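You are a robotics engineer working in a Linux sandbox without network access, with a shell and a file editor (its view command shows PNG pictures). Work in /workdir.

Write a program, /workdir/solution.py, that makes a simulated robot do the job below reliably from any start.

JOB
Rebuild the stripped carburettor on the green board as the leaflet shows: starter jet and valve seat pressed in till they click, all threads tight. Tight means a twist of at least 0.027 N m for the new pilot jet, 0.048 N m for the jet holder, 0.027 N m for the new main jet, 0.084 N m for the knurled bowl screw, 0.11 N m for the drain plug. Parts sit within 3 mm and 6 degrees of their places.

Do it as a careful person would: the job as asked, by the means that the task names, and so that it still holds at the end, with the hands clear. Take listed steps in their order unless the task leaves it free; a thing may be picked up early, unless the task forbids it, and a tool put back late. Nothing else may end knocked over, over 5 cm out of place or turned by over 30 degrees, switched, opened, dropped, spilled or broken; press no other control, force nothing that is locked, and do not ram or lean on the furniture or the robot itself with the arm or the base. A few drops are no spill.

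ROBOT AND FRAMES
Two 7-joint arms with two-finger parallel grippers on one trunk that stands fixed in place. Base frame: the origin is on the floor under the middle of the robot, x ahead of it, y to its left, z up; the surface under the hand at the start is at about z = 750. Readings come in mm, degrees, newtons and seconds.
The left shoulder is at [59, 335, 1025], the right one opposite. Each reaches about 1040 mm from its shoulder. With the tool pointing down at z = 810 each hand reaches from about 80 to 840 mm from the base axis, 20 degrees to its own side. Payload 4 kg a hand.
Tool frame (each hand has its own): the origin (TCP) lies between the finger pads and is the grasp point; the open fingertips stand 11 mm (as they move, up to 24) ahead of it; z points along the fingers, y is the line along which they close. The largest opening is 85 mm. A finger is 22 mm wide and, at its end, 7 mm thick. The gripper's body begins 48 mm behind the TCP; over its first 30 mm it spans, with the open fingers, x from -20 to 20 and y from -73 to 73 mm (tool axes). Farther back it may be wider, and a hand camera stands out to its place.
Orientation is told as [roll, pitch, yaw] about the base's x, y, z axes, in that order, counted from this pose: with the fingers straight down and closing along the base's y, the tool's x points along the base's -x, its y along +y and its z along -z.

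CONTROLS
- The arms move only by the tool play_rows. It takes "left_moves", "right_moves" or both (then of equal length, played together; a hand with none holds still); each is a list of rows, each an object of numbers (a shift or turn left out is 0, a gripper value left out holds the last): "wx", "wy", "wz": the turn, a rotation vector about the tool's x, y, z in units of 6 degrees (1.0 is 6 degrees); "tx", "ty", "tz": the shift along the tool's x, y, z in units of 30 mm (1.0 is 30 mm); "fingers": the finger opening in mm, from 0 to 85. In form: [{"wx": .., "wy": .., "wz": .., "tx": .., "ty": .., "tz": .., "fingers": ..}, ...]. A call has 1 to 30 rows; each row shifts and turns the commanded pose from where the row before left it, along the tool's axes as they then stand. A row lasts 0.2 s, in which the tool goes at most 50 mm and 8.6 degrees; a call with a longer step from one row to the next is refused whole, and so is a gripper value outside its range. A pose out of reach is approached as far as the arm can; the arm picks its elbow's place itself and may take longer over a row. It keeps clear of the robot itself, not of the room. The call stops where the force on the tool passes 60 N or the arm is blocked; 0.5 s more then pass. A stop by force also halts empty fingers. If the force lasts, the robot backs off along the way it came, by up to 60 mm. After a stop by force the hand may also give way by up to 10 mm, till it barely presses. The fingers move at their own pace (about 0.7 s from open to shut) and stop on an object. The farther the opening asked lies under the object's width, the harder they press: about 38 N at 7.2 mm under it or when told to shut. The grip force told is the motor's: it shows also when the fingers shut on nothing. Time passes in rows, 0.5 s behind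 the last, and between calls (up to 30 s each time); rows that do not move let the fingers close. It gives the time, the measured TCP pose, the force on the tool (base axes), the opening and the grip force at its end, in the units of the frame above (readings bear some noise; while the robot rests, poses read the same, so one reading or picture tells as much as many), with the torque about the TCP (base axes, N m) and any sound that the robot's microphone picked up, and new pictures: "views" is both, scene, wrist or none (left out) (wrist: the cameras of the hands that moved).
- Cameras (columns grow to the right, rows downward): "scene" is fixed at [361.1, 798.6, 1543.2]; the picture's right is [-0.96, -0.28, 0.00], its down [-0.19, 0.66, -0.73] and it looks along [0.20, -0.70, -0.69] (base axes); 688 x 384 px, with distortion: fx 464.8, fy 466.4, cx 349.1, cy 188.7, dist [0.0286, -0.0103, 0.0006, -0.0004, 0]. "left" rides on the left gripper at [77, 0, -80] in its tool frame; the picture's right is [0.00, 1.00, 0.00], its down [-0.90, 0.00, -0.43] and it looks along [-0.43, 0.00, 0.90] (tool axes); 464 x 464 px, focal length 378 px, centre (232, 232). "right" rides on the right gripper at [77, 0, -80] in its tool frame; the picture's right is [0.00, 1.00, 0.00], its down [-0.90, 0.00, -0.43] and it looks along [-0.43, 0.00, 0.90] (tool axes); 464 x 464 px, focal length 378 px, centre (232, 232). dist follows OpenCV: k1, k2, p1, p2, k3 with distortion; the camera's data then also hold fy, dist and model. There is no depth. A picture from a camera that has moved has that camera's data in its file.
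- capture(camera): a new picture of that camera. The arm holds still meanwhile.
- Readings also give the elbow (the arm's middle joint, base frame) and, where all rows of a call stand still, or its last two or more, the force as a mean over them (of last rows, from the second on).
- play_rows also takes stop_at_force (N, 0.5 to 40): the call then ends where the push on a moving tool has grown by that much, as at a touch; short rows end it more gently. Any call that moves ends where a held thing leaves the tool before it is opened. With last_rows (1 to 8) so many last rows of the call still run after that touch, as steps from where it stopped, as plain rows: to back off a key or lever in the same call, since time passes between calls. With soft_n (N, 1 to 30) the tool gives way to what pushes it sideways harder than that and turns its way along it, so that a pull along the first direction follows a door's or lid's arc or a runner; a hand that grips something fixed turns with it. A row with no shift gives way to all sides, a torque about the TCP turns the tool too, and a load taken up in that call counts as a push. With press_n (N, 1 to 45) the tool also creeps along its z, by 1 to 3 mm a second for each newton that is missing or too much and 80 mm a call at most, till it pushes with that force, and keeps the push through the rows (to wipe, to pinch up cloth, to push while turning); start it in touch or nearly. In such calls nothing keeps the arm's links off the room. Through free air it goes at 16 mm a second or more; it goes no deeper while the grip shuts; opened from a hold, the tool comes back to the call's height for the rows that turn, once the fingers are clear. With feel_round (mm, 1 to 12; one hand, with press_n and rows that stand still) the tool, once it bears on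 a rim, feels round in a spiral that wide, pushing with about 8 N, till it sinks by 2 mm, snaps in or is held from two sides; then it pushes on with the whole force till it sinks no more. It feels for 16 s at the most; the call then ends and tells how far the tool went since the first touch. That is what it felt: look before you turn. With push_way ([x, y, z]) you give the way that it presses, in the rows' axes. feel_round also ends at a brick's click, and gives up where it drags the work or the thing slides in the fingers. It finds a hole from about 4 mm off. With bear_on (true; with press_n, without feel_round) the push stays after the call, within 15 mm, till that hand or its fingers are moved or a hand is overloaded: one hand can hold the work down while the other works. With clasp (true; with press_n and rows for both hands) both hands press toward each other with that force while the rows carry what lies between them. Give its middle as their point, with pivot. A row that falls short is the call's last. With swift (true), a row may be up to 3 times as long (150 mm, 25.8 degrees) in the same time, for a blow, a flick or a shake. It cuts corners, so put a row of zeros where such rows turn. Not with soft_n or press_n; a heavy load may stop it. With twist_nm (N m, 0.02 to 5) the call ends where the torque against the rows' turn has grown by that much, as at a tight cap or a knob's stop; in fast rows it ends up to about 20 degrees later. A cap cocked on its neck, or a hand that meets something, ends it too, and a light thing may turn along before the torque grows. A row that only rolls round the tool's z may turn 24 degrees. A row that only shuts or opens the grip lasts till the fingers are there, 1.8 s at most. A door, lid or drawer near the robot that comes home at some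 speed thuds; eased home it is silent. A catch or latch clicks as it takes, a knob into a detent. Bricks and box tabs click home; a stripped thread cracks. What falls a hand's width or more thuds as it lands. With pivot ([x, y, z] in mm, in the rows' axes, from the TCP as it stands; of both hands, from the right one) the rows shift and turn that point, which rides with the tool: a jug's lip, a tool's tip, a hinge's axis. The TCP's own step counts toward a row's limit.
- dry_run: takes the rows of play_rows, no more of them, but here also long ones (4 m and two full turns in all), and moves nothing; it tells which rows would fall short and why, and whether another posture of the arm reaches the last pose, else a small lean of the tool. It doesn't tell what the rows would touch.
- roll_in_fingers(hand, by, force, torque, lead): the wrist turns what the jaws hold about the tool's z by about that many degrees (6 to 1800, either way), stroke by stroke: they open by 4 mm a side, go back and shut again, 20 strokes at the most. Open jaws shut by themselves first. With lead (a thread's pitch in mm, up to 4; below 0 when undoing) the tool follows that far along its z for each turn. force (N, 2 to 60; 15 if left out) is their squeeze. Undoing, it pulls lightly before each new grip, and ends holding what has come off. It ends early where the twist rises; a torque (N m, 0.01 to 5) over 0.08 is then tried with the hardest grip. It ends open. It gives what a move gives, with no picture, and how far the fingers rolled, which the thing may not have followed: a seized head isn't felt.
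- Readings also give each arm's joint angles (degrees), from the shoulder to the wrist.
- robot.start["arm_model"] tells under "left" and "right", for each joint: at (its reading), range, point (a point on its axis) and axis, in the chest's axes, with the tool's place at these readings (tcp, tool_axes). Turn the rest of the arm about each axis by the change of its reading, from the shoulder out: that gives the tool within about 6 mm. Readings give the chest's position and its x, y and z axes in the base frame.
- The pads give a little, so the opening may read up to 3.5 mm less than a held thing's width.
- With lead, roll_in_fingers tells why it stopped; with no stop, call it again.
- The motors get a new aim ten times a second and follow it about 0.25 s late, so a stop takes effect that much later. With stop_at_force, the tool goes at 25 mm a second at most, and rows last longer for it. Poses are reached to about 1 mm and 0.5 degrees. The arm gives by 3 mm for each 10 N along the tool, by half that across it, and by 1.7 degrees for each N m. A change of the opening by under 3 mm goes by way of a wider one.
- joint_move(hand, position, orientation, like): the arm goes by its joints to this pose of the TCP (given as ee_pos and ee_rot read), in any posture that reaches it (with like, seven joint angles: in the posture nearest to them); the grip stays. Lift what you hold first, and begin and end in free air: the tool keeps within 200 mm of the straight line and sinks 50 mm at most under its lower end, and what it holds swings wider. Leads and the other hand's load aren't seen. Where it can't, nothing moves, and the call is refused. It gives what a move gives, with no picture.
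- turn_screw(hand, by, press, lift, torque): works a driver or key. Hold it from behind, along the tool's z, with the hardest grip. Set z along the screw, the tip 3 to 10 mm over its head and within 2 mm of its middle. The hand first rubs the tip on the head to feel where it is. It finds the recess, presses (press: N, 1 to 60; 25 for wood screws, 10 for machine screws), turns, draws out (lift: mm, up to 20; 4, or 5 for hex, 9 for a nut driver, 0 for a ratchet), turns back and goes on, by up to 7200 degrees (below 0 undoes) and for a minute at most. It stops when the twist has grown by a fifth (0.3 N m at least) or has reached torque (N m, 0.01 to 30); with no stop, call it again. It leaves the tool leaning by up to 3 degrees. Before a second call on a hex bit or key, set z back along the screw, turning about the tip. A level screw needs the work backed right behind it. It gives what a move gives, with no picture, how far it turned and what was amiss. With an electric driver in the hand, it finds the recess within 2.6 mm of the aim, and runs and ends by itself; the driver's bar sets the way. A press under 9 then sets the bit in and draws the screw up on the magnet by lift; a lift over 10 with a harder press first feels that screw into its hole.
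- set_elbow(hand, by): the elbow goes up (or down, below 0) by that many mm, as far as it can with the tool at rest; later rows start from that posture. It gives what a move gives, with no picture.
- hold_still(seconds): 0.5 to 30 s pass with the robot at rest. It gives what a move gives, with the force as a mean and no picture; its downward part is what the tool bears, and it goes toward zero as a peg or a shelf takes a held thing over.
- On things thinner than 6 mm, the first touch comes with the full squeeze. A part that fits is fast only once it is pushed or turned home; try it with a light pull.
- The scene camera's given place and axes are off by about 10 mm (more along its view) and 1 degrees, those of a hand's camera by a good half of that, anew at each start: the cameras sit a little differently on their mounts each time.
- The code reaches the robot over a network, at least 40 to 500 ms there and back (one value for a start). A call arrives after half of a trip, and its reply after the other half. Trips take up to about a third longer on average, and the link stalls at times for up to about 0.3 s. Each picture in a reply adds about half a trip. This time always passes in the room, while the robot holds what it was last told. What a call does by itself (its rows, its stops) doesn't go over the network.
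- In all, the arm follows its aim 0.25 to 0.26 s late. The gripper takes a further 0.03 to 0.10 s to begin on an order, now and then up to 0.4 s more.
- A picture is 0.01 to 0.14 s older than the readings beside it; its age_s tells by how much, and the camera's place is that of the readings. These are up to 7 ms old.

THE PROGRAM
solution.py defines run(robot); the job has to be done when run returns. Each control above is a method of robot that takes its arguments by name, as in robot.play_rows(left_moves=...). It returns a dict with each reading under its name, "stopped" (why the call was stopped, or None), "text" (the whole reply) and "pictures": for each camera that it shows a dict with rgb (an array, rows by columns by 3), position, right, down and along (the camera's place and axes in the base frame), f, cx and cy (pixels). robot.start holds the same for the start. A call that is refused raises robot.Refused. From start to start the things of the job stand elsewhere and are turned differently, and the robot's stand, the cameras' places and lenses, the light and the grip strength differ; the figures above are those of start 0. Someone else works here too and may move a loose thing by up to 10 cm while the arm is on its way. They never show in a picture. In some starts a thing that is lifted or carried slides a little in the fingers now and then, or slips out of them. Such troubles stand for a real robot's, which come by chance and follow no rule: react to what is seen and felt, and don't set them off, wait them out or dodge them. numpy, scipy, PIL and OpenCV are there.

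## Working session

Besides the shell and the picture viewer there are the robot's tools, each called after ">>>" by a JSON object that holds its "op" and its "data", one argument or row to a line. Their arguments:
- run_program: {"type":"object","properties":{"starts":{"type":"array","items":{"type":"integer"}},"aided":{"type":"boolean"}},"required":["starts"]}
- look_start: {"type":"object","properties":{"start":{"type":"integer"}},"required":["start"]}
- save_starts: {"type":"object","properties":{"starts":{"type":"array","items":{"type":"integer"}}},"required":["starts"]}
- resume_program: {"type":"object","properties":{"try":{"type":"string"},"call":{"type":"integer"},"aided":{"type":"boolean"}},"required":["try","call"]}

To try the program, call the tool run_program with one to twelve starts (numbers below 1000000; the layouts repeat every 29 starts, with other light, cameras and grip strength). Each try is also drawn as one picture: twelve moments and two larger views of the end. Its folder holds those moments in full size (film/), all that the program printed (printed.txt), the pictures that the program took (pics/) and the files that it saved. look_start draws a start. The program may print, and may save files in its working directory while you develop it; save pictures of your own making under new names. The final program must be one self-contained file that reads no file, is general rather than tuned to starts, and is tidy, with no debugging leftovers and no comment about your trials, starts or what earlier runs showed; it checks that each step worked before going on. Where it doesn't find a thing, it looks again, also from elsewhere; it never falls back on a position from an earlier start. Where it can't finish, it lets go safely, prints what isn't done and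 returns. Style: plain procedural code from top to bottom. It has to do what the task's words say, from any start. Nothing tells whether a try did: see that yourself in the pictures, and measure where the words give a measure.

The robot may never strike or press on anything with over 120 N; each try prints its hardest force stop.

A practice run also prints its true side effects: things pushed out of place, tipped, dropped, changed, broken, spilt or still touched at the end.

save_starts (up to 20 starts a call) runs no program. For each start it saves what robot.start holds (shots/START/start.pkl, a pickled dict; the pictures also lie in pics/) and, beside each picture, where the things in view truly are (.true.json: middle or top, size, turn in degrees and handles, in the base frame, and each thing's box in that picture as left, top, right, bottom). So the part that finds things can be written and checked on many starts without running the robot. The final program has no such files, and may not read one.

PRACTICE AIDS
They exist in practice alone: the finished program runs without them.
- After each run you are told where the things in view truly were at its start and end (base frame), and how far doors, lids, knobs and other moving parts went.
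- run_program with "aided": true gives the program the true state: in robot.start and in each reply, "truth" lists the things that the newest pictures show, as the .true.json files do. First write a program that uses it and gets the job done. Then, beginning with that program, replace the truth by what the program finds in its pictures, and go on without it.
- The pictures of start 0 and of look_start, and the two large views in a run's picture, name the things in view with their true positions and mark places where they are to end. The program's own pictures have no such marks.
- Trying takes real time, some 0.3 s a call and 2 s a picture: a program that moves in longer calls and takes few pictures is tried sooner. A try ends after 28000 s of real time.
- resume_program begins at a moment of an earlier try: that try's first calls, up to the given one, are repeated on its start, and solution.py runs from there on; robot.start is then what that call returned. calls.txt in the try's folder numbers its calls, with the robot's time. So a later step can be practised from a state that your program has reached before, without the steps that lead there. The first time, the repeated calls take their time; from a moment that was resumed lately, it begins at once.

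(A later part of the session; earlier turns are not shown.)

```bash
cd /workdir; cat src/20_shapes.py src/25_models.py src/30_vision.py | head -480
```

```text
# ---------------------------------------------------------------- shapes
# A shape is a set of convex solids, with points along every edge that a picture can show.

def ring(diameter, x=0.0, y=0.0, sides=24):
    a = np.arange(sides) * 2 * np.pi / sides
    return np.c_[x + diameter / 2 * np.cos(a), y + diameter / 2 * np.sin(a)]


def hexagon(across_flats):
    return ring(across_flats / np.cos(np.pi / 6), sides=6)


def rectangle(x0, x1, y0, y1, radius=0.0):
    corners = [(x1 - radius, y1 - radius), (x0 + radius, y1 - radius),
               (x0 + radius, y0 + radius), (x1 - radius, y0 + radius)]
    if not radius:
        return np.array(corners, float)
    return np.array([(x + radius * np.cos(a), y + radius * np.sin(a)) for i, (x, y) in enumerate(corners)
                     for a in (i + np.linspace(0, 1, 4)) * np.pi / 2])


def convex(planes, corners):
    middle = (corners.min(0) + corners.max(0)) / 2
    return {"planes": planes, "corners": corners, "ball": np.r_[middle, np.linalg.norm(corners - middle, axis=1).max()]}


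def edge(a, b, normal_1, normal_2, sharp, spacing):
    """Rows of: point, tangent, the normals of both faces, sharpness, length stood for."""
    length = np.linalg.norm(b - a)
    count = int(np.ceil(length / spacing))
    points = a + (np.arange(count)[:, None] + 0.5) / count * (b - a)
    return np.c_[points, np.tile(np.r_[(b - a) / length, normal_1, normal_2, sharp, length / count], (count, 1))]


def mark(outline, z, normal=Z, spacing=2.0):
    """A closed line on a flat face, such as the mouth of a hole."""
    corners = np.c_[outline, np.full(len(outline), z)]
    lines = [edge(a, b, normal, normal, 1, spacing) for a, b in zip(corners, np.roll(corners, -1, 0))]
    return {"edges": np.vstack(lines), "solids": []}


def prism(outline, z0, z1, spacing=1.5, sharp=True):
    low = np.c_[outline, np.full(len(outline), z0)]
    ahead, rise = np.roll(low, -1, 0), (z1 - z0) * Z
    normals = np.array([unit(np.cross(b - a, Z)) for a, b in zip(low, ahead)])
    lines = []
    for a, b, normal, before in zip(low, ahead, normals, np.roll(normals, 1, 0)):
        lines += [edge(a, b, normal, -Z, sharp, spacing), edge(a + rise, b + rise, normal, Z, sharp, spacing),
                  edge(a, a + rise, normal, before, sharp and normal @ before < 0.4, spacing)]
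    planes = np.vstack([np.c_[normals, (normals * low).sum(1)], [0, 0, 1, z1], [0, 0, -1, -z0]])
    return {"edges": np.vstack(lines), "solids": [convex(planes, np.vstack([low, low + rise]))]}


def box(x0, x1, y0, y1, z0, z1, spacing=3.0):
    return prism(rectangle(x0, x1, min(y0, y1), max(y0, y1)), z0, z1, spacing)


def rounded_box(x0, x1, y0, y1, z0, z1, radius):
    """A box with rounded edges, of which pictures show only the outline."""
    low, high = np.array([x0, min(y0, y1), z0]) + radius, np.array([x1, max(y0, y1), z1]) - radius
    eighth = [unit(v) for v in ((1, 0, 0), (0, 1, 0), (0, 0, 1), (1, 1, 0), (1, 0, 1), (0, 1, 1), (1, 1, 1))]
    corners = np.array([np.where(np.array(signs) > 0, high, low) + radius * v * signs
                        for signs in product((-1, 1), repeat=3) for v in eighth])
    hull = ConvexHull(corners)
    normals = hull.equations[:, :3]
    lines = [edge(*corners[np.delete(face, k)], normals[i], normals[j], 0, 2.0)
             for i, face in enumerate(hull.simplices) for k, j in enumerate(hull.neighbors[i])
             if i < j and normals[i] @ normals[j] < 0.9999]
    planes = np.unique(np.round(hull.equations * [1, 1, 1, -1], 5), axis=0)
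    return {"edges": np.vstack(lines), "solids": [convex(planes, corners)]}


def joined(*shapes):
    return {"edges": np.vstack([s["edges"] for s in shapes]), "solids": [b for s in shapes for b in s["solids"]]}


def unlined(shape):
    """The shape as something that only hides and obstructs."""
    return {"edges": shape["edges"][:0], "solids": shape["solids"]}


def solids_at(shape, pose):
    solids = []
    for solid in shape["solids"]:
        normals = solid["planes"][:, :3] @ pose[:3, :3].T
        planes = np.c_[normals, solid["planes"][:, 3] + normals @ pose[:3, 3]]
        solids.append(convex(planes, apply(pose, solid["corners"])))
    return solids


def placed(shape, pose):
    edges = shape["edges"].copy()
    edges[:, :3] = apply(pose, edges[:, :3])
    edges[:, 3:12] = (edges[:, 3:12].reshape(-1, 3) @ pose[:3, :3].T).reshape(-1, 9)
    return {"edges": edges, "solids": solids_at(shape, pose)}


def near_line(solids, start, end, distance):
    """Those solids that may come within this distance of the line."""
    balls, way = np.array([solid["ball"] for solid in solids]).reshape(-1, 4), end - start
    along = np.clip((balls[:, :3] - start) @ way / (way @ way + 1e-9), 0, 1)
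    apart = np.linalg.norm(balls[:, :3] - start - along[:, None] * way, axis=1) - balls[:, 3]
    return [solids[i] for i in np.nonzero(apart < distance)[0]]


def outside(solid, points):
    """How far the points lie outside the solid, at the least; below 0 they are in it."""
    return (np.asarray(points) @ solid["planes"][:, :3].T - solid["planes"][:, 3]).max(-1)


def hidden(points, eye, solids, margin=-0.2):
    """Which points have a solid between themselves and the eye."""
    result = np.zeros(len(points), bool)
    if not len(points) or not solids:
        return result
    middle = points.mean(0)
    for solid in near_line(solids, middle, eye, np.linalg.norm(points - middle, axis=1).max() + abs(margin)):
        normals, offsets = solid["planes"][:, :3], solid["planes"][:, 3:] + margin
        beyond = normals @ points.T - offsets
        rate = (normals @ eye)[:, None] - offsets - beyond + 1e-9
        crossing = -beyond / rate
        result |= np.where(rate < 0, crossing, 0).max(0).clip(0) < np.where(rate > 0, crossing, 1).min(0).clip(None, 1)
    return result


def finger_blocks(gap):
    """The fingers and their links in the tool frame, at this opening: x, y and z ranges."""
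    tip, half = fingertip(gap), gap / 2
    return [block for s in (-1, 1) for block in (
        (-11, 11, s * half, s * (half + 7), tip - 38, tip),
        (-8, 8, s * half, s * (half + 10.5), tip - 12, tip - 5.5),
        (-8, 8, s * half, s * (half + 13), tip - 40, tip - 11),
        (-19.5, 19.5, s * half, s * (half + 16), -50, tip - 38),
        (-14, 14, s * half, s * (half * 0.75 + 42), -50, tip - 44))]


def block_solid(x0, x1, y0, y1, z0, z1):
    low, high = np.array([x0, min(y0, y1), z0], float), np.array([x1, max(y0, y1), z1], float)
    corners = np.array([[x, y, z] for x in (x0, x1) for y in (y0, y1) for z in (z0, z1)], float)
    return convex(np.r_[np.c_[np.eye(3), high], np.c_[-np.eye(3), -low]], corners)


def blocks(*ranges):
    """Boxes that only hide and obstruct."""
    return {"edges": np.zeros((0, 14)), "solids": [block_solid(*r) for r in ranges]}


Z_TO_X = frame(rotation=turn(90 * Y))
FINGER_STRIP = placed(mark(rectangle(0, 34.35, -2.63, 2.63), 0.0, spacing=1.0), Z_TO_X)


def turned_part(*sections, bore=0.0):
    """A part made of (outline, top) sections stacked from its foot, with a hole in its top."""
    tops = [0.0] + [top for _, top in sections]
    pieces = [prism(outline, z0, z1, 0.8) for (outline, z1), z0 in zip(sections, tops)]
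    return joined(*pieces, *([mark(ring(bore), tops[-1], spacing=0.8)] if bore else []))


# ---------------------------------------------------------------- the carburettor and its parts
# The body's frame lies under its stand, x toward the intake. A part's frame lies at its foot.

DECK = 103.2
BARREL_Z = 76.5


def boss(x, y, diameter, bottom, top, bore):
    return joined(prism(ring(diameter, x, y), bottom, top), mark(ring(bore, x, y), top, spacing=1.5))


def tube(diameter, x0, x1):
    return placed(prism(ring(diameter), x0, x1, 3.0), shifted(Z_TO_X, BARREL_Z * Z))


STAND = box(-60, 60, -55, 55, 0, 11.5, 6)
BODY = joined(
    boss(5, 0, 15, DECK, DECK + 16, 7.4), boss(-15, 0, 14, DECK, DECK + 10, 8.8),
    boss(22, 0, 9, DECK, DECK + 8, 5), boss(-22, -19, 9, DECK, DECK + 8, 5),
    *[boss(s * 46.3, 0, 10.2, 95, DECK + 1.7, 5) for s in (-1, 1)],
    *[box(-8, 26, s * 14.2, s * 17.9, DECK, DECK + 5) for s in (-1, 1)],
    *[box(-33.7, -24.6, s * 7.5, s * 10.5, DECK, DECK + 32) for s in (-1, 1)],
    mark(rectangle(-34.6, 34.6, -23.6, 23.6, 4), DECK + 5, spacing=3),
    prism(rectangle(-42.1, 42.1, -31, 31, 9), DECK - 6, DECK, 3.0),
    tube(33.3, 53.3, 67.3), tube(40.4, 50.3, 53.3), tube(44.7, -54.2, -40), STAND,
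    unlined(tube(34, -40, 50)), unlined(prism(ring(46), 10, 70)))

SHAPES = {
    "starter jet": turned_part((ring(4), 6.5), (ring(6), 21), bore=2.3),
    "pilot jet": turned_part((ring(4), 6.6), (ring(7.2), 15.4)),
    "valve seat": turned_part((ring(7.8), 5), (ring(11), 14), bore=6.8),
    "jet holder": turned_part((ring(5.8), 7), (hexagon(10), 19), bore=4.5),
    "main jet": turned_part((ring(3.9), 5), (hexagon(8), 12), bore=2),
    "float needle": turned_part((ring(3.3), 2.2), (ring(4.9), 14), (ring(2.4), 16)),
    "jet baffle": turned_part((ring(17.4), 13), bore=12.5),
    "drain plug": turned_part((ring(9), 7), (ring(16.3), 8.5), (hexagon(13.7), 18)),
    **dict.fromkeys(("first screw", "second screw"), turned_part((ring(4.3), 11), (ring(3.8), 48), (ring(12.7), 59))),
    "copper washer": turned_part((ring(17), 2), bore=10.8),
    "twin float": joined(
        *[rounded_box(-11, 30.7, s * 10, s * 22.5, 0, 21.2, 4) for s in (-1, 1)],
        box(-15.85, -7.7, -16.2, 16.2, 21.6, 22.4, 1.0), box(-30.5, -15.85, -6.6, 6.6, 21.6, 22.4, 1.0),
        placed(prism(ring(2.8, sides=12), -12.1, 12.1, 1.0, False), frame((-28.9, 0, 23.4), turn(90 * X)))),
    "gasket": joined(
        mark(rectangle(-41, 41, -29.75, 29.75, 8), 2), mark(rectangle(-37, 37, -26, 26, 4), 2),
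        blocks(*[(-37, 37, s * 26, s * 29.75, 0, 2) for s in (-1, 1)], (37, 41, -26, 26, 0, 2), (-41, -37, -26, 26, 0, 2))),
    "float bowl": joined(
        prism(rectangle(-40.2, 40.2, -29.2, 29.2, 7.75), 0, 36.3, 3), boss(0, 0, 23.1, 39, 46.4, 19.4),
        mark(rectangle(-37.65, 37.65, -26.65, 26.65, 6), 39, spacing=3), blocks((-36, 36, -25, 25, 36, 39)),
        *[boss(s * 46.5, 0, 10, 0, 38, 5.5) for s in (-1, 1)]),
    "intake collar": joined(prism(ring(49.5, sides=36), -7, 7), mark(ring(37, sides=36), 7),
                            mark(ring(37, sides=36), -7, -Z)),
}

# The board's frame lies in the middle of its top, x away from the robot.
SLAB = box(-125, 125, -300, 300, -12, 0, 6)
RACKS = joined(
    box(-70.3, -49.7, 101, 263.5, 0, 7, 4), box(10, 30.2, 191.2, 263.5, 0, 6, 4), box(75.2, 95.2, -281, -208.2, 0, 48, 4),
    box(3, 27, -281.8, -254, 0, 8, 4), box(2, 28, -226, -218, 0, 9, 4),
    blocks((-55, -47, -261, -228, 0, 4), (-93, -85, -261, -228, 0, 4), (38, 93, -104, -98.5, 0, 9), (38, 93, -181.5, -175.5, 0, 9)))
BOARD = joined(SLAB, RACKS)
SURROUNDINGS = joined(
    blocks((-174, 600, -1200, 1200, -60, -12), (142, 600, -420, 160, -12, 35), (55, 400, -1000, -425, -12, 150)),
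    unlined(placed(prism(np.array([(140, -12), (340, -12), (340, 262)]), -590, -150, 500), frame(rotation=turn(90 * X)))))
LYING = turn(-90 * Y)
RACKED = {
    "gasket": frame((65, -140, 9), turn(90 * Z)), "copper washer": frame((15, -222, 9)),
    "first screw": frame((85, -222, 2)), "second screw": frame((85, -267, 2)),
    "intake collar": frame((-69, -245, 25), turn(90 * Z) @ LYING)}
RACK_SPREAD = [2, 2, 0.3, 0.5, 0.5, 3]
SYMMETRY = {"jet holder": 60, "main jet": 60, "drain plug": 60, "twin float": 360, "float bowl": 180, "gasket": 180}
LARGE = ("float bowl", "twin float")
BRASS = ("starter jet", "pilot jet", "valve seat", "jet holder", "main jet")
THIN = {"gasket": mark(rectangle(-39, 39, -27.9, 27.9, 6), 2), "copper washer": mark(ring(14), 2)}  # with their middle lines
SCREWS = ("first screw", "second screw")
NEEDLE, COLLAR = "float needle", "intake collar"
# How a loose part stands out in the survey: at which heights, how wide, how far off its middle, among how many spots.
SIGHTING = {"float bowl": ((34, 40, 46), 18, 12, 14), "twin float": ((8, 14, 20), 40, 30, 14),
            **dict.fromkeys(("jet baffle", "drain plug"), ((8, 13, 18), 22, 8, 35)),
            **dict.fromkeys(BRASS, ((4, 8, 12), 10, 5, 30)),
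            **dict.fromkeys(SCREWS, ((4, 8, 12), 10, 30, 30)),
            "copper washer": ((1,), 20, 8, 35), "gasket": ((1,), 12, 50, 30), COLLAR: ((8, 14, 20), 40, 30, 14)}

# In the leaflet's order. The part's axis in the body's frame, then the height of its foot over the deck (for the collar:
# along the intake): where it first meets something, from where on it is in, how far the fingers take it, and when home.
PLACES = {
    "starter jet": ((-22, -19), 8, 5, 1.8, 1.8),
    "pilot jet": ((22, 0), 8, 9.4, 7, 2.8),
    "valve seat": ((-15, 0), 10, 8.6, 7.2, 5.3),
    "jet holder": ((5, 0), 16, 15.2, 13, 8.3),
    "main jet": ((5, 0), 28, 29.5, 27, 22.9),
    "float needle": ((-15, 0), 19.3, 16, 16.3, 10.1),
    "jet baffle": ((5, 0), 35, 20, 17.5, 16.2),
    "twin float": ((-1.1, 0), 27, 8.5, 5.9, 5.9),
    "gasket": ((0, 0), 35, 3.9, 3, 0),
    "float bowl": ((0, 0), 36, 4.7, 2.5, 2.5),
    "first screw": ((46.4, 0), 41, 36, 29, -4.4),
    "second screw": ((-46.4, 0), 41, 36, 29, -4.4),
    "copper washer": ((0, 0), 51.5, 53.5, 50, 48.2),
    "drain plug": ((0, 0), 49.5, 49.2, 47, 42.8),
    COLLAR: ((0, 0), 74.3, 66, 59.8, 60.2)}
# The width between the fingers, the fingertips' place in the part's frame, and how far the fingers keep to one side.
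GRIPS = {
    "starter jet": (6, 12 * Z, 6), "pilot jet": (7.2, 8.5 * Z, 6), "valve seat": (11, 9.5 * Z, 6),
    "jet holder": (10, 14 * Z, 0), "main jet": (8, 6.3 * Z, 0), "float needle": (4.9, 9 * Z, 2.2),
    "jet baffle": (17.4, 6 * Z, 0), "twin float": (45, 8 * X + 8 * Z, 0), "gasket": (59.5, -2.5 * Z, 0),
    "float bowl": (58.4, 20 * Z, 0), **dict.fromkeys(SCREWS, (12.7, 50 * Z, 0)), "copper washer": (17, -2.5 * Z, 0),
    "drain plug": (13.7, 10.5 * Z, 0), COLLAR: (49.5, 0 * Z, 0)}
PRESSED = ("starter jet", "valve seat")
# The pitch, the degrees from the first thread to the seat, and the twist to tighten with.
THREADS = {"pilot jet": (0.7, 2200, 0.05), "jet holder": (0.75, 2160, 0.09), "main jet": (0.7, 2170, 0.075),
           **dict.fromkeys(SCREWS, (0.7, 2235, 0.115)), "drain plug": (1.0, 1800, 0.16)}


# ---------------------------------------------------------------- pictures and edge fitting

def look(hand):
    return make_view(call("capture", camera=hand)["pictures"][hand], hand, tool(hand), opening(hand))


def make_view(picture, hand, measured, gap):
    """A hand's picture. The hand's pose comes from the camera's, less its steady offsets from the tool's reading."""
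    nominal = frame(CAMERA_PLACE, Rotation.from_matrix(CAMERA_AXES).as_matrix())
    axes = Rotation.from_matrix(np.c_[picture["right"], picture["down"], picture["along"]]).as_matrix()
    hand_pose = frame(picture["position"], axes) @ inverse(nominal)
    state["offsets"][hand].append(np.c_[hand_pose[:3, :3], np.eye(3), hand_pose[:3, 3] - measured[:3, 3]])
    terms, offsets = np.hsplit(np.vstack(state["offsets"][hand]), [6])
    steady = np.linalg.solve(terms.T @ terms + np.diag([0.01] * 3 + [0.1, 0.1, 2]), terms.T @ offsets[:, 0])
    hand_pose = shifted(hand_pose, -terms[-3:] @ steady)
    rgb = picture["rgb"].astype(np.float32) / 255
    return {"hand": hand, "gap": gap, "nominal": hand_pose @ nominal, "tool": hand_pose, "f": picture["f"],
            "centre": np.array([picture["cx"], picture["cy"]]) - 0.5, "rgb": rgb,
            "smooth": cv2.GaussianBlur(np.sqrt(rgb), (0, 0), 0.6),
            "gripper": solids_at(blocks(*finger_blocks(gap)), hand_pose)}


def camera(view, mount=None):
    mount = state["mount"][view["hand"]] if mount is None else mount
    if view.get("mount") is not mount:
        view.update(mount=mount, eye=view["nominal"] @ frame(mount[:3], turn(mount[3:])))
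    return view["eye"]


def project(view, points, eye=None):
    eye = camera(view) if eye is None else eye
    local = (np.asarray(points, float) - eye[:3, 3]) @ eye[:3, :3]
    return view["centre"] + view["f"] * local[..., :2] / np.maximum(local[..., 2:], 1.0)


def sight(view, pixels):
    """The eye and the directions in which it sees these pixels."""
    eye, flat = camera(view), (np.asarray(pixels, float) - view["centre"]) / view["f"]
    return eye[:3, 3], np.concatenate([flat, np.ones_like(flat[..., :1])], -1) @ eye[:3, :3].T


def on_level(view, pixels, z):
    eye, rays = sight(view, pixels)
    return eye + rays * (z - eye[2]) / rays[..., 2:]


def in_picture(view, pixels, margin=3):
    return ((pixels > margin) & (pixels < np.array(view["rgb"].shape[1::-1]) - 1 - margin)).all(-1)


def sample(image, pixels):
    pixels = pixels.astype(np.float32)
    return cv2.remap(image, pixels[..., 0], pixels[..., 1], cv2.INTER_CUBIC, borderMode=cv2.BORDER_REPLICATE)


def shown_edges(view, shape, pose, others=(), most=1200):
    """The shape's edge points that this view should show, in the shape's frame."""
    eye = camera(view)[:3, 3]
    local_eye, edges = apply(inverse(pose), eye), shape["edges"]
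    toward = local_eye - edges[:, :3]
    first, second = (toward * edges[:, 6:9]).sum(1) > 0, (toward * edges[:, 9:12]).sum(1) > 0
    edges = edges[(first != second) | (first & second & (edges[:, 12] > 0))]
    every = len(edges) // most + 1
    edges = edges[::every] * ([1] * 13 + [every])
    edges = edges[~hidden(edges[:, :3], local_eye, shape["solids"])]
    points = apply(pose, edges[:, :3])
    blocked = hidden(points, eye, others) | hidden(points, eye, view["gripper"] if shape["solids"] else (), 0.3)
    return edges[~blocked & in_picture(view, project(view, points))]


def find_edges(view, edges, pose, reach):
    """Search across each projected edge for a step in colour: its place, normal and strength."""
    pixels = project(view, apply(pose, edges[:, :3]))
    along = project(view, apply(pose, edges[:, :3] + 0.1 * edges[:, 3:6])) - pixels
    normals = along[:, ::-1] * [1, -1] / (np.linalg.norm(along, axis=1, keepdims=True) + 1e-9)
    offsets = np.arange(-reach - 1, reach + 1.01, 0.25)
    profile = sample(view["smooth"], pixels[:, None] + offsets[:, None] * normals[:, None])
    slope, offsets = np.linalg.norm(profile[:, 4:] - profile[:, :-4], axis=2), offsets[3:-3]
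    before, here, after = slope[:, :-2], slope[:, 1:-1], slope[:, 2:]
    merit = ((here >= before) & (here > after)) * np.sqrt(here) * np.exp(-0.5 * (offsets / reach) ** 2)
    best = np.arange(len(edges)), merit.argmax(1)
    bend = np.minimum(before[best] - 2 * here[best] + after[best], -1e-6)
    offset = offsets[best[1]] + np.clip(0.125 * (before[best] - after[best]) / bend, -0.25, 0.25)
    strength = np.clip(here[best] / 0.06 - 0.15, 0, 1) * (merit[best] > 0)
    return pixels + offset[:, None] * normals, normals, strength


def fit_edges(sights, guess, spread, reaches, others=()):
    """Adjust parameters till the shapes' edges lie on those in the pictures.

    sights(parameters) lists (view, camera pose, shape, shape's pose); spread says how far each parameter
    may be off. Returns the parameters and the share of the edges' length that was matched.
    """
    guess, spread = np.array(guess, float), np.array(spread, float)
    values = guess.copy()
    for reach in reaches:
        found = []
        for view, eye, shape, pose in sights(values):
            view = dict(view, mount=state["mount"][view["hand"]], eye=eye)
            edges = shown_edges(view, shape, pose, others)
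            found.append((edges, *find_edges(view, edges, pose, reach)) if len(edges) else None)
        if not any(found):
            return values, 0.0

        def misses(parameters):
            return np.concatenate([((project(view, apply(pose, f[0][:, :3]), eye) - f[1]) * f[2]).sum(1)
                                   for (view, eye, _, pose), f in zip(sights(parameters), found) if f])

        length = np.concatenate([f[0][:, 13] for f in found if f])
        strength = np.concatenate([f[3] for f in found if f])
        miss = misses(values)
        slopes = np.array([(misses(values + change) - miss) / 0.01 for change in 0.01 * np.eye(len(values))]).T
        change = np.zeros(len(values))
        for _ in range(4):
            weights = np.sqrt(length) * strength / (1 + ((miss + slopes @ change) / (reach / 3)) ** 2)
            change = np.linalg.solve(slopes.T * weights @ slopes + np.diag(spread ** -2),
                                     (guess - values) * spread ** -2 - slopes.T @ (weights * miss))
        values, miss = values + change, miss + slopes @ change
    return values, float((length * strength * np.exp(-(miss / 0.9) ** 2)).sum() / length.sum())


def nudged(pose, change):
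    return frame(pose[:3, 3] + change[:3], turn(change[3:6]) @ pose[:3, :3])


def fit_pose(views, shape, pose, spread, reaches=(5, 3, 2, 1.5), others=()):
    """Refine a shape's pose; spread is how far it may be off along and about the base's axes."""
    def sights(change):
        moved = nudged(pose, change)
        return [(view, eye, shape, moved) for view, eye in zip(views, eyes)]

    eyes = [camera(view) for view in views]
    change, match = fit_edges(sights, np.zeros(6), spread, reaches, others)
    return nudged(pose, change), match


def finger_sights(view, mount, gap):
    """The pale strips on the fingers' flanks, whose place on the hand is known."""
    return [(view, camera(view, mount), FINGER_STRIP,
             view["tool"] @ frame((11.0, s * (gap / 2 + 4.27), fingertip(gap) - 2.8))) for s in (-1, 1)]


def mount_from_fingers(views):
    """How the camera sits on its mount, from the strips on the fingers: a wide search, then a fit."""
    across, deep = np.arange(-14, 14.1, 1.0), np.arange(-30, 30.1, 2.0)
    shifts = np.stack(np.meshgrid(across, across, deep), -1).reshape(-1, 3)
    edges = FINGER_STRIP["edges"][::3]
    outward = 1.2 * np.cross(edges[:, 3:6], edges[:, 6:9])
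    score = np.zeros(len(shifts))
    for view in views:
        grey = view["smooth"].mean(2)
        for _, eye, _, pose in finger_sights(view, np.zeros(6), view["gap"]):
            inner, outer = (sample(grey, project(view, apply(pose, edges[:, :3] + s * outward)
                                                 - (shifts @ eye[:3, :3].T)[:, None], eye)) for s in (-1, 1))
            score += np.clip(inner - outer, -0.08, 0.08).sum(1)

    def sights(values):
        return [s for view, slack in zip(views, values[6:]) for s in finger_sights(view, values[:6], view["gap"] + slack)]

    guess = np.r_[shifts[score.argmax()], np.zeros(3 + len(views))]
    values, match = fit_edges(sights, guess, [3] * 3 + [0.6] * 3 + [0.25] * len(views), (7, 5, 3, 2, 1.5, 1.5))
    return values[:6], match


def edge_field(view, blur):
    """At each pixel the direction of the edge there, as a doubled angle, and how clear it is."""
    if ("field", blur) not in view:
        image = cv2.GaussianBlur(view["smooth"], (0, 0), 0.1 + blur / 3)
        du, dv = (cv2.Scharr(image, -1, *order) / 32 for order in ((1, 0), (0, 1)))
        field = np.dstack([(du * du - dv * dv).sum(2), 2 * (du * dv).sum(2)])
        field /= (du * du + dv * dv).sum(2, keepdims=True) + 0.025 ** 2
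        view["field", blur] = cv2.GaussianBlur(field, (0, 0), blur)
    return view["field", blur]


def slide_pose(views, shape, pose, radius, step, blur, others=(), most=120):
    """Slide the pose level to where the shape's edges agree best with the pictures. Returns it and its merit."""
    span = np.arange(-(radius // step), radius // step + 1) * step
    shifts = np.stack(np.meshgrid(span, span, [0]), -1).reshape(-1, 3)
    shifts = shifts[np.linalg.norm(shifts, axis=1) <= radius]
    total, weight = np.zeros(len(shifts)), 0.0
    for view in views:
        edges, eye = shown_edges(view, shape, pose, others, most), camera(view)
        if len(edges):
            points = apply(pose, edges[:, :3])
            du, dv = (project(view, apply(pose, edges[:, :3] + edges[:, 3:6] * edges[:, 13:])) - project(view, points)).T
            length = np.hypot(du, dv) + 1e-9
            x, y, z = (np.float32((points - eye[:3, 3]) @ axis) + np.float32(shifts @ axis)[:, None] for axis in eye[:3, :3].T)
            u, v = (np.float32(view["f"]) * a / z + np.float32(c) for a, c in zip((x, y), view["centre"]))
            field = cv2.remap(edge_field(view, blur), u, v, cv2.INTER_LINEAR).reshape(len(shifts), -1)
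            total += field @ np.float32(np.c_[dv * dv - du * du, -2 * du * dv] / length[:, None]).ravel()
            weight += length.sum()
    return shifted(pose, shifts[total.argmax()]), float(total.max() / (weight + 10))
```

```bash
cd /workdir; ./mk dev_log; df -h /workdir | tail -1
```

```text
/dev/vda        252G  4.9G   77G   6% /
```

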